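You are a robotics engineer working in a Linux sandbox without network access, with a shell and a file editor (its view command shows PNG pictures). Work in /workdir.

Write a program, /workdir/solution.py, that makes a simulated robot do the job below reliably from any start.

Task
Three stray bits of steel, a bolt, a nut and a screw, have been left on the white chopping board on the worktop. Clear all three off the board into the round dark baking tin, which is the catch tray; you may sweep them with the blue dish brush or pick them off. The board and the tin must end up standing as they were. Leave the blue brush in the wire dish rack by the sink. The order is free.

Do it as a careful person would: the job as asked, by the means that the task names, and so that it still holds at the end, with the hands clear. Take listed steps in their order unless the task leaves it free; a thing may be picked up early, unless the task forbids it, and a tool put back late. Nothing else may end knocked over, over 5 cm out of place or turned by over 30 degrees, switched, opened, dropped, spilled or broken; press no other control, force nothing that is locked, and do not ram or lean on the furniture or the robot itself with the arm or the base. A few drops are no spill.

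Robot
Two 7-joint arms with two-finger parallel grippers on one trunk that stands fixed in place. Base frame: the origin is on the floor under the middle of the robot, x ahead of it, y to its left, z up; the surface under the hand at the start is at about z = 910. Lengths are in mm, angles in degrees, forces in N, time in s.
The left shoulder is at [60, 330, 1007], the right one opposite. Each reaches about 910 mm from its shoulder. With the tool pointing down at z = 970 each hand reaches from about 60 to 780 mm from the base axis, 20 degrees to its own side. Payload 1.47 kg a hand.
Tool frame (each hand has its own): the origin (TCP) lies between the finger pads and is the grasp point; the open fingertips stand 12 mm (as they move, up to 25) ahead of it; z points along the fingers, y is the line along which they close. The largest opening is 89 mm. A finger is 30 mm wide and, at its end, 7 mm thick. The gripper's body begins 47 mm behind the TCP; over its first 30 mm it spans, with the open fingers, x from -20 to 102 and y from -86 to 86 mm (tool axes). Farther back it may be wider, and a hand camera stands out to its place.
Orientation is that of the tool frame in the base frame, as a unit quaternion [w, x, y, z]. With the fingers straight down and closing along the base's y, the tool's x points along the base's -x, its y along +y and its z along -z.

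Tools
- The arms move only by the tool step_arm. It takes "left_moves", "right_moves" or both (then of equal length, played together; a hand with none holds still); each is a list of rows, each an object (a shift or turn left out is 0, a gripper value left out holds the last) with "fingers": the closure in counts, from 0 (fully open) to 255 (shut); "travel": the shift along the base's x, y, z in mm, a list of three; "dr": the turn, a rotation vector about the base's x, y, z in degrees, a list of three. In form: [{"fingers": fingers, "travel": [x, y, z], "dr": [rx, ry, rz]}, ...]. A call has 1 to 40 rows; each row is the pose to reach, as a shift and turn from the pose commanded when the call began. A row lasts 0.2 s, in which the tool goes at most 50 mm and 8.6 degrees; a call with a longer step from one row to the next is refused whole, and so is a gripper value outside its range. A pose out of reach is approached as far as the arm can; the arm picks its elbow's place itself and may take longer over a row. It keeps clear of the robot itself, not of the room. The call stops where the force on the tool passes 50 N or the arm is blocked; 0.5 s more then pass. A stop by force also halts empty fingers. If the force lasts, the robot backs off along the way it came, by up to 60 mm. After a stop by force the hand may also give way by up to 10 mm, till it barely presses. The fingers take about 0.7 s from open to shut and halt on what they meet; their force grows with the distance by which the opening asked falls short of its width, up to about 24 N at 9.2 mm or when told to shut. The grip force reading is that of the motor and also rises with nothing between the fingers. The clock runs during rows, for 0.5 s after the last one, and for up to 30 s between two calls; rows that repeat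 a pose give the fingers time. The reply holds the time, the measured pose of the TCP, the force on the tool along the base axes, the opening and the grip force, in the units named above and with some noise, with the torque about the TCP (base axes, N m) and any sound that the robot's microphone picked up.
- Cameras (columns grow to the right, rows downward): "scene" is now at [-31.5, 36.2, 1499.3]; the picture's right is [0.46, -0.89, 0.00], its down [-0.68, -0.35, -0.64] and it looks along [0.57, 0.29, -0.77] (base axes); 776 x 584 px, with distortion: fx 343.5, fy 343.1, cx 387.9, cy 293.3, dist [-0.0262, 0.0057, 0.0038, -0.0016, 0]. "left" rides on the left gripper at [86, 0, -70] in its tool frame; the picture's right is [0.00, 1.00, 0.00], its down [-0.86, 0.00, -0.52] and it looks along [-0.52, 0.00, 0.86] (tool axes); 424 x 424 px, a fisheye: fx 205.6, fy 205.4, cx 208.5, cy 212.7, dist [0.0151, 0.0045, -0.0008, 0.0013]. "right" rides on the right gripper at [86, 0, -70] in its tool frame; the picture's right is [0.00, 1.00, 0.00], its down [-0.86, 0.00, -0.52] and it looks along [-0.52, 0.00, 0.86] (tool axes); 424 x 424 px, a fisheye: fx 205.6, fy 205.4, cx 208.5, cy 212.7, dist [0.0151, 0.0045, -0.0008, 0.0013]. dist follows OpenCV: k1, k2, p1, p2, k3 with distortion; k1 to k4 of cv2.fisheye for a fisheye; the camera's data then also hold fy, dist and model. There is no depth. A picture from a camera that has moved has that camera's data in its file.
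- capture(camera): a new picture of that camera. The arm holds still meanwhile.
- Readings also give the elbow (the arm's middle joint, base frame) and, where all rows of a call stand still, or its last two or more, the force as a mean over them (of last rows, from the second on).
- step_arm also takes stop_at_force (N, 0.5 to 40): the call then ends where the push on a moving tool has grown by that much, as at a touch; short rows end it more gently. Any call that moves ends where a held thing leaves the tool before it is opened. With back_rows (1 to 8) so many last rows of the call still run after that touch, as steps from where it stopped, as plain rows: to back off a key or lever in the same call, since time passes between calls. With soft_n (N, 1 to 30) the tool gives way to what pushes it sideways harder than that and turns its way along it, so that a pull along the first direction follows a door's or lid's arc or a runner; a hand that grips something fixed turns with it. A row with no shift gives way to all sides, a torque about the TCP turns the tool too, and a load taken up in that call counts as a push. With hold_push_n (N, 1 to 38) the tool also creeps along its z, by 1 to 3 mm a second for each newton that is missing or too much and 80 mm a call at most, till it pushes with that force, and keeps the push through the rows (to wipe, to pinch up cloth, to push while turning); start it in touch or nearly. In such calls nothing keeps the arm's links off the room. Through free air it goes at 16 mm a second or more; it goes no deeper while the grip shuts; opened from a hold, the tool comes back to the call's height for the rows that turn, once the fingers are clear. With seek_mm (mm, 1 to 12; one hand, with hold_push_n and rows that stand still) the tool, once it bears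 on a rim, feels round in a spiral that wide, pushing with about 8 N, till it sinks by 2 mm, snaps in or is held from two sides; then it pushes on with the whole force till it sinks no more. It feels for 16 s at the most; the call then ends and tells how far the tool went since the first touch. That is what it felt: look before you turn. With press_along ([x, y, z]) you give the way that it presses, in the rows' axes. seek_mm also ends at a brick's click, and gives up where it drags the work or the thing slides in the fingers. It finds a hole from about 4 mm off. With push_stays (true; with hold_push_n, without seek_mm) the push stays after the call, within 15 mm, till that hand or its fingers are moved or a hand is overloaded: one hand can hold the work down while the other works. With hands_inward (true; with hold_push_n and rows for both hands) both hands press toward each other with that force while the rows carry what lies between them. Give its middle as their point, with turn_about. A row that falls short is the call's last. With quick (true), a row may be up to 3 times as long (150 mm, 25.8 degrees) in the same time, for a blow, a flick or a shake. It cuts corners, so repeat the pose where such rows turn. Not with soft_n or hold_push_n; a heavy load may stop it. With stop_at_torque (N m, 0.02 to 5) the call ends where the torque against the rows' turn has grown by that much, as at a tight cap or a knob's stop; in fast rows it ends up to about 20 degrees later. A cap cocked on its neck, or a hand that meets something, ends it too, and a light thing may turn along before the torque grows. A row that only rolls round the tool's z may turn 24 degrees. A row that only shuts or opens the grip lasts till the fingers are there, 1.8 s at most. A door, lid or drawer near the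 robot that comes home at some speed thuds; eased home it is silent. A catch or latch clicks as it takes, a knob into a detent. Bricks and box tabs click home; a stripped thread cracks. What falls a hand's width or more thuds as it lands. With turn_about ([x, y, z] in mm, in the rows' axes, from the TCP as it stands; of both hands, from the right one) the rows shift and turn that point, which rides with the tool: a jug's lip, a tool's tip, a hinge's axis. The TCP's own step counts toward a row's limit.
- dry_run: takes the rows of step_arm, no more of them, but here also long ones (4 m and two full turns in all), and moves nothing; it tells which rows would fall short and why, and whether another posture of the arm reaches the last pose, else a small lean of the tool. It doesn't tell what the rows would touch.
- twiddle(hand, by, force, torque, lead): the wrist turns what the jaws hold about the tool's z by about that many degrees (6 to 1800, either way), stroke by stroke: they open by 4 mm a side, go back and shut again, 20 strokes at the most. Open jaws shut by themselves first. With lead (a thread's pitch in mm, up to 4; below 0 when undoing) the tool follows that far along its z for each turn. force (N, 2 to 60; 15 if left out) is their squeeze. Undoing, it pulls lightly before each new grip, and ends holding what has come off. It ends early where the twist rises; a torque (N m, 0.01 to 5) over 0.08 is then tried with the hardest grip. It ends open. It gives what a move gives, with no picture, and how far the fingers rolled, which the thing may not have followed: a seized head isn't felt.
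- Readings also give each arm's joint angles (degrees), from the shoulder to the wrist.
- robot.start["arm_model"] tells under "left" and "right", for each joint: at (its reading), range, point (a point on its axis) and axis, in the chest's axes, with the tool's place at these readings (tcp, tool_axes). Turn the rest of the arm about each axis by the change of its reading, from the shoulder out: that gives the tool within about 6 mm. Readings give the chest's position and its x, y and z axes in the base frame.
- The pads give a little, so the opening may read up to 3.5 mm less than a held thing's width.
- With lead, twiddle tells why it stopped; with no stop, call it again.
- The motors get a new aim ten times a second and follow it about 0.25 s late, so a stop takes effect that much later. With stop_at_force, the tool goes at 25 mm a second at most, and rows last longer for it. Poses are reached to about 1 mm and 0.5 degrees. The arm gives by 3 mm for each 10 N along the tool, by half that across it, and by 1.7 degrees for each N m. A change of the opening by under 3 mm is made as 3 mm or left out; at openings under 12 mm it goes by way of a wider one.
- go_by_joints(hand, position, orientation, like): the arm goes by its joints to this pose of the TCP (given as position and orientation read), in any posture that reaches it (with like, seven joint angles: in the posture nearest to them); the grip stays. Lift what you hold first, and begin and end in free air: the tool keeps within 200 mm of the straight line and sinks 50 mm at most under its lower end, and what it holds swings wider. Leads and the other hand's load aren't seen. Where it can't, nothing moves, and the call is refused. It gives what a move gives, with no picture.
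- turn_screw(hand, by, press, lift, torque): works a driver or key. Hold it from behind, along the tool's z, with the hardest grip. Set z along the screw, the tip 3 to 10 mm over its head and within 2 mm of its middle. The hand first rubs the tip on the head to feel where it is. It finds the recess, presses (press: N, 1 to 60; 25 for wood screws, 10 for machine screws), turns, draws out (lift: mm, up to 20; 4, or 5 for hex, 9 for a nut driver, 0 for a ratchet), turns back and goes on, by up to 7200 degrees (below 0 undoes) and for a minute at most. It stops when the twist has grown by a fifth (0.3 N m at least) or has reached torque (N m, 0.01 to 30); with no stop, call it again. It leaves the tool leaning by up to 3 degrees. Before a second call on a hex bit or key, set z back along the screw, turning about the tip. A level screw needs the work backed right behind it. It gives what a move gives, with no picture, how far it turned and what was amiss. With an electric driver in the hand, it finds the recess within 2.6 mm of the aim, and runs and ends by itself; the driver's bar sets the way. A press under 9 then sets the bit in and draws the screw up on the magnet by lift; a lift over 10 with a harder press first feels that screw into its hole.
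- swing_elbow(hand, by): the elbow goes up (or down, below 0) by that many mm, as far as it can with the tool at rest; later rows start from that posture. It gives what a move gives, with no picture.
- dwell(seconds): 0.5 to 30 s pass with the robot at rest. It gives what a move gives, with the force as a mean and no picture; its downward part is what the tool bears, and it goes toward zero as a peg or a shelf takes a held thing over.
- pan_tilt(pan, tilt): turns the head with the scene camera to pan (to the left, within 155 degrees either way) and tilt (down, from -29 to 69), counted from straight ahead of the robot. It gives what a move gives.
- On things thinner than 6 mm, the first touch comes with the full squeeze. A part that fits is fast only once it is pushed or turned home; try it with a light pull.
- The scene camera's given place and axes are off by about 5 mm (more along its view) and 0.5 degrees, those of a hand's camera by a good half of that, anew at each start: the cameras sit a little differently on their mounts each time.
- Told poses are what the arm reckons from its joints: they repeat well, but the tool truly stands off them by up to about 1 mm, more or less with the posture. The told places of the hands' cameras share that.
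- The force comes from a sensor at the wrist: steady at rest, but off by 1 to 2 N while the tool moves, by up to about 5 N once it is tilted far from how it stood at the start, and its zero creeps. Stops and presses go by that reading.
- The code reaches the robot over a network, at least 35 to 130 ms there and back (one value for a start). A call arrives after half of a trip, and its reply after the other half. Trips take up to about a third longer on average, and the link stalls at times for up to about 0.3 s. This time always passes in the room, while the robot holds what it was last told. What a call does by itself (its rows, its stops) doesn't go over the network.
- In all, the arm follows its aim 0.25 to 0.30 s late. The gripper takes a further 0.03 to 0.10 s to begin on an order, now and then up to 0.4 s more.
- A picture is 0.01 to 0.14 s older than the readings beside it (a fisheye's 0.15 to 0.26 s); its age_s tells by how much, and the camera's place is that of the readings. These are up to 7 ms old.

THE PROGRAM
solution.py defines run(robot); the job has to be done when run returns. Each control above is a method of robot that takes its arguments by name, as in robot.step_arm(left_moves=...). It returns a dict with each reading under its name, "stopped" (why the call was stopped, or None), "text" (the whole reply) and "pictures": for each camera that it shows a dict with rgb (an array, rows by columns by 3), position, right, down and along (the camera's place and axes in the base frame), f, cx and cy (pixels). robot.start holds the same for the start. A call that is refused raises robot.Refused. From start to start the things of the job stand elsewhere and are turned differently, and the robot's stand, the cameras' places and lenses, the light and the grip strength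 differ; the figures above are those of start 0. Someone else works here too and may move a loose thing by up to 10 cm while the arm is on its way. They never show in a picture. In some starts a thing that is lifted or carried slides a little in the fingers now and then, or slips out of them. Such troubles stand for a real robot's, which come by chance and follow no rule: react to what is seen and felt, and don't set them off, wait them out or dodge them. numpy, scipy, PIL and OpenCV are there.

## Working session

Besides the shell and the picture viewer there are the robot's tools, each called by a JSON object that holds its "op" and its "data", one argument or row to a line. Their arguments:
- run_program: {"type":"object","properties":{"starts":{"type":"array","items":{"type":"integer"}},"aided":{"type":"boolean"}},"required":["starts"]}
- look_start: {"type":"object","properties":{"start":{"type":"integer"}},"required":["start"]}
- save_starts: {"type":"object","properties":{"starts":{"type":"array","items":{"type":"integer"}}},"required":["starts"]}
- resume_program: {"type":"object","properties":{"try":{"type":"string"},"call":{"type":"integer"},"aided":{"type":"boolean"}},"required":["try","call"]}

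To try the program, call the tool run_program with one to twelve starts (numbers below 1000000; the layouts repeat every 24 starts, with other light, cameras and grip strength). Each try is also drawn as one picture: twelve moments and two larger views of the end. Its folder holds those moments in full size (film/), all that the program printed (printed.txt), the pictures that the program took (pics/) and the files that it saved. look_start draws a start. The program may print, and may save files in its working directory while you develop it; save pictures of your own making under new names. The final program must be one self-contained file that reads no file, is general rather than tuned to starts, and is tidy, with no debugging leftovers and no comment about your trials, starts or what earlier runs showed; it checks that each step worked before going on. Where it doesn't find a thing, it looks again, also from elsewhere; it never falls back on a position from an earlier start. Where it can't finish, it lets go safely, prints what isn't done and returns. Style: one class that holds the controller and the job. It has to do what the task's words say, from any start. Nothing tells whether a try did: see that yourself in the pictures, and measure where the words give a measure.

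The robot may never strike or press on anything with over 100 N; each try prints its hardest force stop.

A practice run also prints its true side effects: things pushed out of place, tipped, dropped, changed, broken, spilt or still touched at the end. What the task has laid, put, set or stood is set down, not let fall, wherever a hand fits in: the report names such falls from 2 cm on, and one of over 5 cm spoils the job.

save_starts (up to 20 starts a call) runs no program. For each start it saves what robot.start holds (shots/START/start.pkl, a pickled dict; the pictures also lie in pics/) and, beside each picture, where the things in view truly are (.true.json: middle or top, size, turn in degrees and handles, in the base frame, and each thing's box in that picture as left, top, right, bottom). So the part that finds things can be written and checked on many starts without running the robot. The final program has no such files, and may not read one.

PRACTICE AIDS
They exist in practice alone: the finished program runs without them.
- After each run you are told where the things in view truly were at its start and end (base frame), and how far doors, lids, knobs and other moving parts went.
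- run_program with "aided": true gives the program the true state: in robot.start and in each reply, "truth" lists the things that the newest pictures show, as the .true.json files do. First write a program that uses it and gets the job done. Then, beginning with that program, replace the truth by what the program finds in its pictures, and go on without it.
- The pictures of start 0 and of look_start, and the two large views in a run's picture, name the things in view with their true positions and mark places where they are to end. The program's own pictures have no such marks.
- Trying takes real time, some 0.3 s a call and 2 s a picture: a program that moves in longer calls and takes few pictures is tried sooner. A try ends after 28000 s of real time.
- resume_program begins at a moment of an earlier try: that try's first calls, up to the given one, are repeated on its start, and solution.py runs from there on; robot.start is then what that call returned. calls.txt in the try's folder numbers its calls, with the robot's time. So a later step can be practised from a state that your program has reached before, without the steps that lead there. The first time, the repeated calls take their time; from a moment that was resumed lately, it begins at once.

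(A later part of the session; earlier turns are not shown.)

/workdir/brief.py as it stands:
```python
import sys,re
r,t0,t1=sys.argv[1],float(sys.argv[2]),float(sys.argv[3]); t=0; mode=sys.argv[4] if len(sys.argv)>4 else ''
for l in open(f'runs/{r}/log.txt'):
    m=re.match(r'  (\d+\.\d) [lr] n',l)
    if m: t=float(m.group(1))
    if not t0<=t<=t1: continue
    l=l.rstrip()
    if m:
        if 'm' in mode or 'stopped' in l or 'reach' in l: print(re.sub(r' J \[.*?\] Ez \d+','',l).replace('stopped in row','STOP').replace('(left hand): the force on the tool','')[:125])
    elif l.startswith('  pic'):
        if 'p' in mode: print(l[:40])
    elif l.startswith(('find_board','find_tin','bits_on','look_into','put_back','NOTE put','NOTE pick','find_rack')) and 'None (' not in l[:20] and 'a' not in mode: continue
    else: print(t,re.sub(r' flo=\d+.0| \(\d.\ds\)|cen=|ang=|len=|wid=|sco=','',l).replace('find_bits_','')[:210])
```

{"op": "run_program", "data": {
  "starts": [25,8],
  "aided": true
}}

```text
start 25: the program ran to its end; ended at 1468 s after 886 calls; force stops 0; side effects: none; picture: runs/040_start25/film.png
truly, at the start (base frame, mm): bolt middle [600.0, 254.0, 926.0], turned -90.0 degrees; sandwich tin middle [475.0, -7.0, 933.0], turned 6.0 degrees; steel nut middle [520.0, 254.0, 924.0], turned -90.0 degrees; dish brush middle [545.0, 424.0, 930.0], turned -151.0 degrees; dish rack top [590.0, 730.0, 941.0], turned 0.0 degrees; dishwasher start button middle [404.0, 95.0, 794.0], slid to -0.0 (shut 0.0, open 3.0); dishwasher programme button middle [404.0, 151.0, 794.0], slid to -0.0 (shut 0.0, open 3.0); chopping board middle [560.0, 224.0, 915.0], turned 0.0 degrees; dishwasher power button middle [404.0, 406.0, 794.0], slid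 to -0.0 (shut 0.0, open 3.0); front left burner cap middle [565.0, -270.0, 940.0], turned -90.0 degrees; front left pan support middle [565.0, -270.0, 938.0], turned -90.0 degrees; oven function knob middle [395.0, -230.0, 792.0], turned to 0.0 degrees (shut 0.0, open 180.0)
truly, at the end (base frame, mm): bolt middle [600.0, 254.0, 926.0], turned -90.0 degrees; sandwich tin middle [475.0, -7.0, 933.0], turned 6.0 degrees; steel nut middle [520.0, 254.0, 924.0], turned -90.0 degrees; steel screw middle [560.0, 184.0, 925.0], turned -90.0 degrees; dish brush middle [631.0, 777.0, 961.0], turned -176.0 degrees; dish rack top [623.0, 767.0, 941.0], turned 5.0 degrees; chopping board middle [560.0, 224.0, 915.0], turned 0.0 degrees; gas hob front left knob middle [460.0, -440.0, 929.0], turned to 0.0 degrees (shut 0.0, open 160.0); gas hob back left knob middle [460.0, -506.0, 929.0], turned to 0.0 degrees (shut 0.0, open 160.0); gas hob back right knob middle [460.0, -572.0, 929.0], turned to 0.0 degrees (shut 0.0, open 160.0); front left burner cap middle [565.0, -270.0, 940.0], turned -90.0 degrees; dishwasher power button middle [404.0, 406.0, 794.0], slid to -0.0 (shut 0.0, open 3.0); front left pan support middle [565.0, -270.0, 938.0], turned -90.0 degrees; oven temperature knob middle [395.0, -405.0, 792.0], turned to 0.0 degrees (shut 0.0, open 260.0); oven function knob middle [395.0, -230.0, 792.0], turned to 0.0 degrees (shut 0.0, open 180.0); dishwasher programme button middle [404.0, 151.0, 794.0], slid to -0.0 (shut 0.0, open 3.0)
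truly, parts that move: dishwasher start button slides from 0 (shut) to 3 (open) mm: -0 at the start, -0 to -0 on the way, -0 at the end; dishwasher programme button slides from 0 (shut) to 3 (open) mm: -0 at the start, -0 to -0 on the way, -0 at the end; dishwasher power button slides from 0 (shut) to 3 (open) mm: -0 at the start, -0 to -0 on the way, -0 at the end; oven function knob turns from 0 (shut) to 180 (open) degrees: 0 at the start, 0 to 0 on the way, 0 at the end; gas hob front left knob turns from 0 (shut) to 160 (open) degrees: 0 at the start, 0 to 0 on the way, 0 at the end; gas hob back left knob turns from 0 (shut) to 160 (open) degrees: 0 at the start, 0 to 0 on the way, 0 at the end; gas hob back right knob turns from 0 (shut) to 160 (open) degrees: 0 at the start, 0 to 0 on the way, 0 at the end; oven temperature knob turns from 0 (shut) to 260 (open) degrees: 0 at the start, 0 to 0 on the way, 0 at the end
t3 in0 p70 98 down >(-52,-331,930)y-180T0 12[T73 dz-47 z1119 w17] down 10[T73 dz-48 z1080 w17] SWING 17[T54 dz-41 z1062 w17] SWING >(-65,-296,930)y180T0
t88 in1 p70 96 down >(-48,-331,930)y180T0 10[T66 dz-49 z1126 w18] down 8[T65 dz-45 z1073 w17] SWING 17[T41 dz-36 z1045 w17] SWING 39[T24 dz-29 z1003 w17] SWING >(-25,-179,929)y-179T8
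t194 in0 p77 rake 48[T16 dz-43 z1001 w17] down >(-56,-241,931)y-166T2 92 SLIP @304.9 [544.7 535.8 995.3] down >(-23,-389,923)y-157T138 roll 94 95 roll 94 92 96 95 94 down >(35,-36,961)y177T1 SLIP @466.7 [ 612.7  799.1 1053.9]
t470 in1 p77 64[T25 dz-18 z1105 w17] down >(38,-52,962)y-170T1
t507 in0 p42 93 down >(4,-222,922)y-177T167 0[T167 dz-199 z1121 w0] down >(4,-222,922)y-177T167
t565 in0 p58 rake rake rake rake rake rake rake rake roll 92 92 roll 95 91 roll 94 91 94 93 90 down >(9,-51,955)y-168T138 88[T138 dz-18 z1105 w16] down >(10,-62,955)y-170T138 90 down >(70,-193,930)y-161T9
rake SLIP @1401.1 [ 663.9  530.1 1001.7] 93 91 92 down >(17,-59,961)y-176T4 True (17,-59,961)y-176T4

start 8: the program ran to its end; ended at 417 s after 259 calls; force stops 0; side effects: none; picture: runs/040_start8/film.png
truly, at the start (base frame, mm): bolt middle [445.0, 320.0, 926.0], turned -90.0 degrees; sandwich tin middle [420.0, 41.0, 933.0], turned -166.0 degrees; steel nut middle [365.0, 320.0, 924.0], turned -90.0 degrees; steel screw middle [405.0, 250.0, 925.0], turned -90.0 degrees; dish brush middle [431.0, 478.0, 930.0], turned -23.0 degrees; dish rack top [490.0, 730.0, 941.0], turned 0.0 degrees; chopping board middle [405.0, 290.0, 915.0], turned 0.0 degrees; dishwasher start button middle [304.0, 95.0, 794.0], slid to -0.0 (shut 0.0, open 3.0); dishwasher programme button middle [304.0, 151.0, 794.0], slid to -0.0 (shut 0.0, open 3.0); front left burner cap middle [465.0, -270.0, 940.0], turned -90.0 degrees; front left pan support middle [465.0, -270.0, 938.0], turned -90.0 degrees; kitchen roll middle [655.0, 486.0, 1043.0], turned -90.0 degrees; dishwasher power button middle [304.0, 406.0, 794.0], slid to -0.0 (shut 0.0, open 3.0); oven function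 knob middle [295.0, -230.0, 792.0], turned to 0.0 degrees (shut 0.0, open 180.0)
truly, at the end (base frame, mm): bolt middle [445.0, 320.0, 926.0], turned -90.0 degrees; sandwich tin middle [420.0, 41.0, 933.0], turned -166.0 degrees; steel nut middle [365.0, 320.0, 924.0], turned -90.0 degrees; steel screw middle [405.0, 250.0, 925.0], turned -90.0 degrees; dish brush middle [496.0, 745.0, 961.0], turned 0.0 degrees; dish rack top [490.0, 730.0, 941.0], turned 0.0 degrees; chopping board middle [405.0, 290.0, 915.0], turned 0.0 degrees; gas hob front left knob middle [360.0, -440.0, 929.0], turned to 0.0 degrees (shut 0.0, open 160.0); gas hob back left knob middle [360.0, -506.0, 929.0], turned to 0.0 degrees (shut 0.0, open 160.0); front left burner cap middle [465.0, -270.0, 940.0], turned -90.0 degrees; front left pan support middle [465.0, -270.0, 938.0], turned -90.0 degrees; kitchen roll middle [655.0, 486.0, 1043.0], turned -90.0 degrees; gas hob back right knob middle [360.0, -572.0, 929.0], turned to 0.0 degrees (shut 0.0, open 160.0); kitchen roll holder middle [670.0, 475.0, 1084.0], turned -90.0 degrees; oven temperature knob middle [295.0, -405.0, 792.0], turned to 0.0 degrees (shut 0.0, open 260.0); gas hob front right knob middle [360.0, -638.0, 929.0], turned to 0.0 degrees (shut 0.0, open 160.0)
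truly, parts that move: dishwasher start button slides from 0 (shut) to 3 (open) mm: -0 at the start, -0 to -0 on the way, -0 at the end; dishwasher programme button slides from 0 (shut) to 3 (open) mm: -0 at the start, -0 to -0 on the way, -0 at the end; dishwasher power button slides from 0 (shut) to 3 (open) mm: -0 at the start, -0 to -0 on the way, -0 at the end; oven function knob turns from 0 (shut) to 180 (open) degrees: 0 at the start, 0 to 0 on the way, 0 at the end; gas hob front left knob turns from 0 (shut) to 160 (open) degrees: 0 at the start, 0 to 0 on the way, 0 at the end; gas hob back left knob turns from 0 (shut) to 160 (open) degrees: 0 at the start, 0 to 0 on the way, 0 at the end; gas hob back right knob turns from 0 (shut) to 160 (open) degrees: 0 at the start, 0 to 0 on the way, 0 at the end; oven temperature knob turns from 0 (shut) to 260 (open) degrees: 0 at the start, 0 to 0 on the way, 0 at the end
t3 in0 p70 97 down >(-52,-327,930)y1T4 19[T70 dz1 z1120 w17] down 18[T70 dz1 z1031 w17] SWING 41[T22 dz-20 z992 w16] SWING >(-67,-292,930)y0T4
t87 in1 p70
t107 in0 p77 96 down >(-51,-329,930)y1T0 SLIP @154.9 [ 459.9  470.5 1034.9] 16[T4 dz-190 z1120 w0] down >(-51,-329,930)y1T4
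t160 in1 p77 95 down >(-53,-327,930)y1T4 SLIP @205.6 [ 459.4  470.3 1035.5] 0[T4 dz-196 z1126 w0] down >(-52,-329,930)y0T4
t214 in0 p42 95 down >(-52,-328,930)y0T0 39[T41 dz2 z1121 w18] down >(-58,-294,930)y1T0
t276 in0 p58 96 down >(-52,-330,930)y1T0 29[T58 dz5 z1120 w19] down 30[T57 dz5 z1017 w19] SWING >(-54,-295,930)y0T0
95 95 94 down >(2,-55,961)y0T4 True (2,-55,961)y0T4
```

```bash
cd /workdir; python brief.py 040_start25 128 194 m | cut -c1-175 | grep -v "lower ->\|swing_down" | head -48; grep "find_rack" runs/040_start25/log.txt | cut -c1-50 | uniq | head -30 | tr '\n' ' '
```

```text
  129.5 l n9 [488.3, 469.4, 1028.6] F [-0.2, 0.1, -1.7] w 40.3 0.0
  133.5 l n7 [487.6, 469.7, 948.4] F [-0.3, 0.0, -0.4] w 40.3 0.0
  135.2 l n19 [488.0, 470.2, 943.7] F [-0.6, -0.2, 1.2] w 40.3 0.1 STOP 6  changed by as much as was asked; the commanded pos
  136.5 l n2 [487.9, 469.9, 946.0] F [0.2, -0.4, 1.0] w 18.2 27.4
136.5 grip -> True
  138.1 l n4 [503.3, 469.5, 1105.2] F [-0.4, -0.1, -1.0] w 18.2 27.6
  140.5 l n9 [489.8, 505.9, 1120.0] F [0.2, 0.2, -0.8] w 18.2 28.1
  141.9 l n3 [490.0, 506.0, 1213.2] F [0.3, 0.2, -0.8] w 18.2 28.0
  143.6 l n7 [520.1, 611.6, 1213.9] F [0.0, 0.0, -0.7] w 18.2 27.6  ['left hand out of reach, approached as far as the arm ca
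  145.0 l n3 [519.5, 611.1, 1125.7] F [0.4, 0.0, -0.2] w 17.5 27.7
145.0    MOVED dish brush [538.0, 469.0, 930.0] [524.0, 610.0, 1077.0] 179.0 66
145.0 IOU 0.10027526 {'name': 'dish brush', 'centre': [524.0, 610.0, 1077.0], 'size': [250.0, 50.0, 39.0], 'yaw': 179.0, 'tilt': 66, 'foot_top_z': [954.0, 1199.0], 'handles': 
  148.3 l n16 [520.4, 612.3, 1073.3] F [0.5, 1.3, 0.3] w 17.1 27.5 STOP 6  changed by as much as was asked; the commanded pos
148.3    MOVED dish brush [524.0, 610.0, 1077.0] [523.0, 611.0, 1028.0] -179.0 65
148.3 IOU 0.08111904 {'name': 'dish brush', 'centre': [523.0, 611.0, 1028.0], 'size': [250.0, 50.0, 39.0], 'yaw': -179.0, 'tilt': 65, 'foot_top_z': [906.0, 1151.0], 'handles':
  152.2 l n15 [574.7, 611.4, 1083.4] F [0.1, 0.0, -0.6] w 17.1 28.1
  153.0 l n1 [574.5, 611.4, 1080.1] F [0.2, 0.1, -0.6] w 17.1 27.5
  155.0 l n10 [574.4, 612.3, 1074.3] F [0.4, 1.0, 0.5] w 17.1 28.0 STOP 7  changed by as much as was asked; the commanded pos
  161.6 l n30 [520.7, 613.2, 1047.3] F [-1.1, 1.0, 10.0] w 17.1 28.0
  162.7 l n9 [520.5, 613.7, 1045.0] F [0.2, 0.3, -0.8] w 17.1 28.0 STOP 1  changed by as much as was asked; the commanded pos
162.7    MOVED dish brush [523.0, 611.0, 1028.0] [542.0, 612.0, 1009.0] -179.0 41
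162.7 IOU 0.16600192 {'name': 'dish brush', 'centre': [542.0, 612.0, 1009.0], 'size': [250.0, 50.0, 39.0], 'yaw': -179.0, 'tilt': 41, 'foot_top_z': [912.0, 1106.0], 'handles':
  166.0 l n12 [476.7, 613.9, 1056.3] F [0.2, 0.0, -0.8] w 17.1 28.0
  166.8 l n1 [476.9, 613.6, 1052.8] F [0.4, 0.1, -0.5] w 17.1 27.8
  169.4 l n10 [477.2, 613.9, 1038.6] F [0.3, 0.1, -0.5] w 17.1 27.3
  176.0 l n30 [523.0, 614.5, 1002.9] F [-5.2, -3.6, 13.6] w 16.7 28.1
  177.0 l n5 [524.1, 614.8, 1002.9] F [-0.5, -1.2, 0.8] w 16.7 28.1 STOP 1  changed by as much as was asked; the commanded po
177.0    MOVED dish brush [542.0, 612.0, 1009.0] [553.0, 615.0, 974.0] -179.0 24
177.0 IOU 0.38725436 {'name': 'dish brush', 'centre': [553.0, 615.0, 974.0], 'size': [250.0, 50.0, 39.0], 'yaw': -179.0, 'tilt': 24, 'foot_top_z': [905.0, 1044.0], 'handles': 
  179.5 l n8 [497.4, 615.2, 1012.5] F [0.4, 0.2, -0.5] w 16.7 27.8
  180.3 l n1 [497.6, 615.1, 1009.1] F [0.2, 0.2, -0.7] w 16.7 28.0
  182.5 l n10 [497.4, 614.7, 1001.9] F [0.2, -0.1, 1.0] w 16.7 28.1 STOP 8  changed by as much as was asked; the commanded po
  189.0 l n30 [526.9, 616.3, 981.4] F [-1.2, -0.6, 4.8] w 16.7 28.1
  191.4 l n4 [526.2, 617.1, 944.8] F [-0.2, 0.0, 0.8] w 16.3 28.4 STOP 4  changed by as much as was asked; the commanded pose
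  192.4 l n1 [525.3, 615.5, 944.1] F [-1.1, -2.1, -0.2] w 29.3 0.0
  193.6 l n3 [525.5, 616.0, 1002.1] F [0.2, 0.4, -0.8] w 29.6 0.0
193.6 set_brush_down -> None
193.6    MOVED dish brush [553.0, 615.0, 974.0] [561.0, 621.0, 929.0] -179.0 8
find_rack -> {cen=[586. 800.] ang=0} (0.7s) find_rack -> {cen=[614. 838.] ang=5} (0.7s) find_rack -> {cen=[614. 836.] ang=6} (0.7s) find_rack -> {cen=[614. 838.] ang=5} (0.7s) find_rack -> {cen=[616. 836.] ang=6} (0.7s) find_rack -> {cen=[614. 836.] ang=5} (0.7s) find_rack -> {cen=[614. 836.] ang=5} (0.6s) find_rack -> {cen=[614. 836.] ang=5} (0.7s) find_rack -> {cen=[614. 836.] ang=6} (0.7s) find_rack -> {cen=[614. 838.] ang=5} (0.7s) find_rack -> {cen=[614. 836.] ang=6} (0.7s) find_rack -> {cen=[614. 838.] ang=5} (0.8s) find_rack -> {cen=[614. 836.] ang=5} (0.8s) find_rack -> {cen=[614. 838.] ang=5} (0.8s) find_rack -> {cen=[614. 836.] ang=6} (0.9s) find_rack -> {cen=[614. 838.] ang=5} (0.7s) find_rack -> {cen=[612. 838.] ang=5} (0.8s) find_rack -> {cen=[614. 836.] ang=5} (0.7s) find_rack -> {cen=[616. 836.] ang=5} (0.7s) find_rack -> {cen=[614. 838.] ang=5} (0.8s) find_rack -> {cen=[614. 838.] ang=5} (0.7s) find_rack -> {cen=[614. 838.] ang=5} (0.8s) find_rack -> {cen=[614. 838.] ang=5} (0.7s) find_rack -> {cen=[614. 836.] ang=5} (0.8s) find_rack -> {cen=[614. 838.] ang=5} (0.8s) find_rack -> {cen=[614. 836.] ang=6} (0.8s) find_rack -> {cen=[614. 838.] ang=5} (0.7s) find_rack -> {cen=[614. 838.] ang=5} (0.8s) find_rack -> {cen=[614. 836.] ang=5} (0.9s) find_rack -> {cen=[616. 838.] ang=5} (0.8s) 
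```

```bash
cd /workdir && python brief.py 040_start25 575 650 m | cut -c1-150 | grep -v "w 88\.\|find_tall" | head -44; grep -n "MOVED dish brush" runs/040_start25/log.txt | awk -F: '$1>620' | head -14 | cut -c1-110
```

```text
578.3 find_brush -> None
583.4 find_brush -> {[644.6 622.1] hei=923.3 -178.5 slo=0.00 23.6 mis=34.1}
583.4 cramped -> True
  585.9 l n4 [419.5, 329.0, 1149.8] F [0.5, 0.6, -0.4] w 0.0 22.9
  588.7 l n11 [420.3, 509.3, 1150.1] F [0.5, 0.2, -0.3] w 0.0 22.7
  590.2 l n5 [419.7, 509.4, 981.7] F [0.6, 0.2, -0.4] w 0.0 22.2
  592.8 l n6 [608.6, 510.0, 982.4] F [0.3, 0.5, -0.2] w 0.0 22.3
  600.8 l n33 [599.0, 633.4, 985.1] F [0.3, 0.4, -0.4] w 0.0 22.7
  602.5 l n3 [598.9, 633.6, 956.6] F [0.4, 0.6, -0.3] w 0.0 22.0
  606.7 l n18 [598.9, 633.7, 930.5] F [0.5, 0.5, -0.3] w 0.0 23.2
606.7 lower -> None
  608.5 l n29 [598.4, 624.9, 933.5] F [0.3, 0.7, -0.4] w 0.0 22.8 STOP 6  changed by as much as was asked; the commanded pose
  609.9 l n4 [600.7, 600.4, 974.0] F [0.2, 0.5, -0.7] w 0.0 22.4
  611.8 l n6 [600.8, 599.9, 994.2] F [0.1, 0.6, -0.4] w 0.0 22.9
611.8 draw_brush_out -> None
619.5 find_brush -> None
624.8 find_brush -> {[648.4 617.6] hei=918.4 178.7 slo=0.00 24.9 mis=27.8}
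624.8 cramped -> True
  626.5 l n4 [420.4, 329.7, 1149.8] F [0.4, 0.6, -0.3] w 0.0 22.4
  629.3 l n11 [420.2, 507.6, 1150.1] F [0.6, 0.2, -0.4] w 0.0 21.8
  630.9 l n5 [419.8, 506.2, 982.3] F [0.6, 0.6, 0.0] w 0.0 22.3
  632.7 l n6 [614.2, 506.9, 982.2] F [0.4, 0.1, -0.3] w 0.0 22.2
  640.7 l n33 [601.7, 630.7, 984.1] F [0.4, 0.3, -0.3] w 0.0 22.4
  642.3 l n3 [601.7, 631.1, 956.5] F [0.1, 0.6, -0.2] w 0.0 22.3
  646.5 l n18 [602.1, 630.9, 930.6] F [0.2, 0.4, -0.2] w 0.0 22.1
646.5 lower -> None
  648.3 l n29 [602.4, 623.4, 934.0] F [0.3, 0.3, -0.5] w 0.0 21.5 STOP 6  changed by as much as was asked; the commanded pose
  649.7 l n4 [604.3, 599.3, 973.8] F [0.1, 0.4, -0.6] w 0.0 22.2
669:   MOVED dish brush [619.0, 615.0, 922.0] [620.0, 612.0, 922.0] 172.0 143
968:   MOVED dish brush [620.0, 611.0, 923.0] [621.0, 607.0, 924.0] 174.0 128
994:   MOVED dish brush [621.0, 607.0, 924.0] [622.0, 610.0, 925.0] 170.0 119
998:   MOVED dish brush [622.0, 610.0, 925.0] [621.0, 609.0, 981.0] 170.0 119
1002:   MOVED dish brush [621.0, 609.0, 981.0] [567.0, 543.0, 980.0] 174.0 109
1018:   MOVED dish brush [567.0, 543.0, 980.0] [566.0, 579.0, 925.0] 155.0 106
1047:   MOVED dish brush [567.0, 581.0, 925.0] [566.0, 581.0, 986.0] 152.0 106
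1051:   MOVED dish brush [566.0, 581.0, 986.0] [577.0, 539.0, 986.0] 175.0 100
1067:   MOVED dish brush [577.0, 539.0, 986.0] [573.0, 566.0, 927.0] 172.0 104
1096:   MOVED dish brush [573.0, 569.0, 927.0] [574.0, 569.0, 990.0] 170.0 98
1100:   MOVED dish brush [574.0, 569.0, 990.0] [573.0, 544.0, 990.0] 175.0 99
1116:   MOVED dish brush [573.0, 544.0, 990.0] [569.0, 550.0, 927.0] -178.0 99
1145:   MOVED dish brush [569.0, 550.0, 927.0] [569.0, 550.0, 990.0] -177.0 99
1149:   MOVED dish brush [569.0, 550.0, 990.0] [575.0, 533.0, 983.0] -166.0 99
```

```bash
cd /workdir && wc -l core.py && sed -n 1,330p core.py
```

```text
896 core.py
"""Picks three steel bits off the chopping board into the baking tin and lays the brush in the rack.

The left arm does the job and finds everything with its hand camera; the right arm only makes room.
Lengths are in mm and angles in degrees, in the base frame. The hand's yaw is 0 with its camera
toward the robot, and is counted on through full turns, as the wrist joint is.
"""
from itertools import combinations, product
from types import SimpleNamespace

import cv2
import numpy as np
from scipy import ndimage
from scipy.spatial.transform import Rotation


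class BoardClearer:
    # The arm and its hand.
    SHOULDER = np.array([60.0, 330.0, 1007.0])
    ARM_REACH = 632.0           # shoulder to wrist, a little short of stretched
    WRIST_BACK, WRIST_SIDE = 247.0, 76.0
    OPEN = 88.7
    FINGER_HALF_WIDTH, FINGER_THICKNESS = 15.0, 9.0
    HAND_OUTLINE = np.array([(-20, -86), (-20, 86), (20, -86), (20, 86), (102, -45), (102, 45)])
    POINTING_DOWN = Rotation.from_quat([0, 1, 0, 0])

    # Heights and sizes of the things.
    WORKTOP = 910.0
    BOARD_TOP, BOARD_HALF = WORKTOP + 11, np.array([140.0, 100.0])
    TIN_FLOOR, TIN_RIM, TIN_RADIUS = WORKTOP + 4, WORKTOP + 45, 95.0
    RACK_FLOOR, RACK_RIM = WORKTOP + 30, WORKTOP + 129
    RACK_HALF, RACK_MESHES = (171.0, 138.0), (15, 6)
    RACK_LANE = -58.0           # across the rack: the lane between its side and its plate prongs
    BESIDE_RACK = (-68.0, -295.0)   # along and across the rack: a free strip of worktop
    BRUSH_LENGTH, BRUSH_HEAD = 250.0, 42.0
    BRUSH_BALANCE = 28.0        # from its middle toward its head
    UPRIGHT_WIDTH = 31.0        # its blue outline is wider than this only if the head's back faces up
    BITS = 3
    TIN_SLOTS = ((-22, -32), (-22, 32), (20, 0))    # outward and across, from the tin's middle

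    # The hand stays low under the wall cupboard, and rises only in front of it or over the rack.
    LOW, UNDER_CUPBOARD, HIGH, FRONT = WORKTOP + 85, WORKTOP + 120, WORKTOP + 240, 420.0
    OVER_RIM = RACK_RIM + 66
    BOARD_STATIONS, BRUSH_STATIONS, RACK_STATIONS = (330, 190, 50), (470, 330), (610, 710)

    def __init__(self, robot):
        self.robot = robot
        self.state = robot.start
        self.board = self.tin = self.rack = None
        self.tall_things = np.empty((0, 2))
        self.gripping = False
        self.picked_at = None
        self.first_views = []
        self.in_tin = 0
        self.taken_places = []      # of the bits seen in the tin, from its middle
        self.misses = []            # where a bit seemed to lie and none was gripped
        self.lost_at = []           # where a bit left the fingers

    # ---------------------------------------------------------------- geometry

    @staticmethod
    def unit(angle):
        return np.array([np.cos(np.radians(angle)), np.sin(np.radians(angle))])

    @classmethod
    def frame(cls, angle):
        """Rows: the directions along and across something that is turned by this angle."""
        return np.array([cls.unit(angle), cls.unit(angle + 90)])

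    @staticmethod
    def nearest(angle, reference, period=360):
        return reference + (angle - reference + period / 2) % period - period / 2

    @staticmethod
    def disk(diameter):
        return cv2.getStructuringElement(cv2.MORPH_ELLIPSE, (diameter, diameter))

    @staticmethod
    def tip_length(opening):
        """How far the fingertips stand ahead of the TCP."""
        return np.interp(opening, [20, 35, 51, 89], [25, 24.3, 22.8, 12])

    def bearing(self, point):
        return np.degrees(np.arctan2(point[1] - self.SHOULDER[1], point[0] - self.SHOULDER[0]))

    def easy_yaw(self, axis, point):
        """Of the yaws that line the hand up with an axis, the one with the wrist nearest mid-range."""
        return self.nearest(axis, self.bearing(point) - 180, 180)

    def lean_to_reach(self, point, needed=np.zeros(2)):
        """The least outward lean of the fingers, on top of one needed anyway, that gets them to the point."""
        outward = self.unit(self.bearing(point))
        if outward @ needed < 0:
            outward -= needed * (outward @ needed) / (needed @ needed)
        for extra in range(31):
            lean = needed + extra * outward
            *aside, along = self.orientation(0, lean).inv().apply(point - self.SHOULDER)
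            if np.hypot(along - self.WRIST_BACK, np.hypot(*aside) - self.WRIST_SIDE) <= self.ARM_REACH:
                break
        return lean

    def orientation(self, yaw, lean):
        leaning = Rotation.from_rotvec([lean[1], -lean[0], 0], degrees=True)
        return leaning * Rotation.from_euler("z", yaw, degrees=True) * self.POINTING_DOWN

    # ---------------------------------------------------------------- moving

    def pose(self, hand="left"):
        w, x, y, z = self.state[hand + "_orientation"]
        return np.array(self.state[hand + "_position"]), Rotation.from_quat([x, y, z, w])

    @property
    def position(self):
        return self.pose()[0]

    def attitude(self):
        """The yaw and the lean of the left hand as it stands."""
        position, rotation = self.pose()
        pointing = rotation.apply([0, 0, 1])
        sine = np.linalg.norm(pointing[:2])
        lean = pointing[:2] / max(sine, 1e-9) * np.degrees(np.arcsin(sine))
        yaw = (self.orientation(0, lean).inv() * rotation).as_rotvec(degrees=True)[2]
        by_wrist = self.state["left_joint angles"][6] + self.bearing(position) - 180
        return self.nearest(-yaw, by_wrist), lean

    def counts(self, opening):
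        return int(np.clip(round(255 * (1 - opening / self.OPEN)), 0, 255))

    def step(self, rows, **options):
        """Plays rows on the left arm; tells whether they ran to their end."""
        self.state = self.robot.step_arm(left_moves=rows, **options)
        return self.state["stopped"] is None

    def move(self, target, yaw=None, lean=None, opening=None, stride=40.0, **options):
        """Goes straight to the target; tells whether the hand got there."""
        target = np.array(target, float)
        start, rotation = self.pose()
        yaw_now, lean_now = self.attitude()
        turn = 0.0 if yaw is None else yaw - yaw_now
        tilt = (self.lean_to_reach(target) if lean is None else np.array(lean)) - lean_now
        count = max(np.linalg.norm(target - start) / stride, (abs(turn) + np.linalg.norm(tilt)) / 8)
        rows = []
        for share in np.linspace(0, 1, int(count) + 2)[1:]:
            aim = self.orientation(yaw_now + share * turn, lean_now + share * tilt)
            rows.append({"travel": (share * (target - start)).tolist(),
                         "dr": (aim * rotation.inv()).as_rotvec(degrees=True).tolist()})
        if opening is not None:
            rows += [dict(rows[-1]) for _ in range(4 - len(rows))]
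            rows[0]["fingers"] = self.counts(opening)
        if not self.step(rows[:40], **options):
            return False
        if len(rows) > 40:
            return self.move(target, yaw, lean, opening, stride, **options)
        return np.linalg.norm(self.position - target) < 8

    def rise(self, height, lean=None, stride=40.0):
        return self.move([*self.position[:2], height], lean=lean, stride=stride)

    def travel(self, target, yaw, lean=None, opening=OPEN):
        """Takes the hand to the target, changing between low and high only in front of the cupboard."""
        x, y, z = self.position
        opening = None if self.gripping else opening
        via = []
        if z < self.UNDER_CUPBOARD < target[2]:
            via = [([min(x, self.FRONT), y, height], None) for height in (self.LOW + 10, self.HIGH)]
        elif target[2] < self.UNDER_CUPBOARD < z:
            via = [([min(x, self.FRONT), y, self.HIGH], None)]
            via += [([min(target[0], self.FRONT), target[1], height], yaw) for height in (self.HIGH, target[2])]
        return (all(self.move(point, turn, opening=opening) for point, turn in via)
                and self.move(target, yaw, lean, opening))

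    def hover(self, centre, angle, opening, height=LOW, lean=np.zeros(2)):
        """Lines the hand up with an axis, its fingertips right over this place."""
        lean = self.lean_to_reach(np.array([*centre, height]), lean)
        tcp = centre - self.tip_length(opening) * np.sin(np.radians(lean))
        return self.travel([*tcp, height], self.easy_yaw(angle, centre), lean, opening)

    def lower(self, height, beyond=8.0, force=3.0):
        """Feels straight down, slowly near the expected height; gives the height of the touch, if any."""
        for goal, pace, limit in ((height + 7, 12.0, 6.0), (height - beyond, 1.5, force)):
            depth = self.position[2] - goal
            depths = np.linspace(0, depth, int(abs(depth) / pace) + 2)[1:].tolist()
            if depth > 0 and not self.step([{"travel": [0.0, 0.0, -d]} for d in depths], stop_at_force=limit):
                return self.position[2]
        return None

    def slide(self, shift, force, ease=2.5):
        """Eases the fingertips up off what they touch and pushes them gently sideways."""
        shifts = np.linspace((0, 0), shift, int(np.linalg.norm(shift) / 4) + 2).tolist()
        return self.step([{"travel": [x, y, ease]} for x, y in shifts], stop_at_force=force)

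    def grip(self, ease):
        """Eases the fingertips up off what they touch, so that they drag nothing, and shuts them."""
        self.gripping = True
        self.picked_at = self.position, *self.attitude()
        self.step([{"travel": [0.0, 0.0, ease]}, {"travel": [0.0, 0.0, ease], "fingers": 255}])
        return self.holding()

    def let_go(self, height=LOW, lean=None):
        """Opens just enough to leave what is held, and draws the hand straight up."""
        self.gripping = False
        self.step([{"fingers": self.counts(self.state["left_width"] + 13)}])
        self.rise(max(height, self.position[2]), lean, stride=25)

    def holding(self):
        """Whether something is between the shut fingers; a slack grip is first given time to close."""
        if self.gripping and self.state["left_grip_force"] < 12:
            self.step([{"fingers": 255}] * 3)
        return self.gripping and self.state["left_width"] > 2

    def carry(self, target, yaw=None, lean=None, **options):
        """Moves what the hand holds; tells whether it arrived, still held."""
        arrived = self.holding() and self.move(target, yaw, lean, **options)
        return self.holding() and arrived

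    def put_back(self):
        """Frees the hand; what it still holds is set down where it was taken."""
        if not self.holding():
            return self.let_go()
        place, yaw, lean = self.picked_at
        height = self.clear_height(place[:2])
        self.travel([*place[:2], height], yaw, lean)
        self.lower(place[2], beyond=30)
        self.let_go(height, lean)

    def park_right_arm(self):
        start = self.pose("right")[0]
        shift = np.array([280.0, -350.0, max(start[2], self.HIGH)]) - start
        shares = np.linspace(0, 1, int(np.linalg.norm(shift) / 40) + 5)[1:]
        rows = [{"travel": (s * shift).tolist(), "dr": [0.0, 0.0, -25.0 * s]} for s in shares.tolist()]
        self.state = self.robot.step_arm(right_moves=rows)
        return self.state["stopped"] is None

    def park_left_arm(self):
        return self.travel([self.FRONT, self.SHOULDER[1], self.HIGH], -180)

    # ---------------------------------------------------------------- pictures

    def look(self):
        picture = self.robot.capture(camera="left")["pictures"]["left"]
        return self.as_view(picture, *self.pose(), self.state["left_width"])

    @staticmethod
    def as_view(picture, tcp, rotation, opening):
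        rgb = np.asarray(picture["rgb"], np.float32)
        return SimpleNamespace(
            rgb=rgb, grey=rgb.mean(axis=2), eye=np.array(picture["position"], float),
            axes=np.array([picture[axis] for axis in ("right", "down", "along")], float),
            focal=np.array([picture["f"], picture["fy"]]), dist=picture["dist"],
            middle=np.array([picture["cx"], picture["cy"]]),
            tcp=tcp, tool=rotation.as_matrix(), opening=opening)

    def survey(self, stations, shift=0.0):
        """Views from high in front of the wall cupboard, one at each of these y."""
        views = []
        for y in stations:
            over_rack = y >= self.RACK_STATIONS[0]
            point = [self.FRONT + 50 * over_rack - shift, y - shift, self.HIGH]
            if self.travel(point, min(-90, self.bearing(point) - 75), lean=(12, 4 * over_rack)):
                views.append(self.look())
        return views

    def look_closely(self, spot, yaw, offsets):
        """Low views; an offset tells how far along and across the hand its camera is off the spot."""
        views = []
        for offset in offsets:
            point = spot + (np.array(offset) - [86, 0]) @ self.frame(yaw + 180)
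            if self.travel([*point, self.LOW + 10], yaw):
                views.append(self.look())
        return views

    @staticmethod
    def sample(view, image, points):
        """What the image shows at these points, and which of them the hand leaves in sight."""
        rays = (points - view.eye).astype(np.float32)
        local = rays @ view.axes.T
        off_axis = np.hypot(local[..., 0], local[..., 1]) + 1e-6
        angle = np.arctan2(off_axis, local[..., 2])
        bent = angle * np.polyval([*view.dist[::-1], 1], angle ** 2)
        pixel = view.middle + view.focal * local[..., :2] * (bent / off_axis)[..., None]
        pixel = pixel.astype(np.float32)
        values = cv2.remap(image, pixel[..., 0], pixel[..., 1], cv2.INTER_LINEAR)
        seen = (bent < 1.13) & (pixel.min(axis=-1) > 2) & (pixel.max(axis=-1) < len(image) - 3)

        # In the tool's axes: where each ray enters and leaves the slab that the fingers stand in.
        rays, eye = rays @ view.tool, (view.eye - view.tcp) @ view.tool
        inward, side = np.maximum(-rays[..., 0], 1e-6), np.abs(rays[..., 1])
        enter = (eye[0] - 19) / inward
        leave = np.minimum((eye[0] + 19) / inward, (30 - eye[2]) / np.maximum(rays[..., 2], 1e-6))
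        depth, gap = eye[2] + enter * rays[..., 2], view.opening / 2
        finger = (depth < 30) & (side * leave > gap - 5) & ((side * enter < gap + 20) | (depth < -15))
        return values, seen & ~finger & (depth > -35)

    @staticmethod
    def grid(centre, half, cell):
        """The x and y of the cells of a square map."""
        steps = np.arange(-(half // cell), half // cell + 1) * float(cell)
        return np.dstack(np.meshgrid(centre[0] + steps, centre[1] + steps, indexing="ij"))

    def plan(self, view, image, grid, height):
        """The image as a map of the level plane at this height."""
        return self.sample(view, image, np.dstack([grid, np.full(grid.shape[:2], height)]))

    def wire_map(self, view, grid, height):
        """Brings out thin bright lines, on a grid of 2 mm."""
        level, seen = self.plan(view, np.log(view.grey + 12), grid, height)
        ridges = cv2.morphologyEx(cv2.GaussianBlur(level, (0, 0), 0.7), cv2.MORPH_TOPHAT, self.disk(7))
        return np.minimum(ridges, 0.5), seen

    @staticmethod
    def merge(maps):
        """The mean of several maps, each where it is in sight, and where any of them is."""
        total = sum(values * seen for values, seen in maps).astype(np.float32)
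        weight = sum(seen.astype(np.float32) for _, seen in maps)
        return total / np.maximum(weight, 1), np.minimum(weight, 1)

    def contrast(self, maps, thing, around, least_seen):
        """For each cell: how far the maps under a thing's mask lie above those round it."""
        layers = np.dstack(self.merge(maps))
        inner, outer = (cv2.filter2D(layers, -1, mask / mask.sum(), borderType=cv2.BORDER_CONSTANT)
                        for mask in (thing, around))
        inside, outside = (a[..., 0] / np.maximum(a[..., 1], 0.05) for a in (inner, outer))
        return (inside - outside) * np.minimum(inner[..., 1] / least_seen, 1)

    @staticmethod
    def best_match(grid, scores, least, key="angle"):
        """The place and key of the highest score, given a map of scores for each key."""
        value, score = max(scores.items(), key=lambda item: item[1].max())
        centre = grid[np.unravel_index(score.argmax(), score.shape)]
        return SimpleNamespace(centre=centre, **{key: value}) if score.max() > least else None
```

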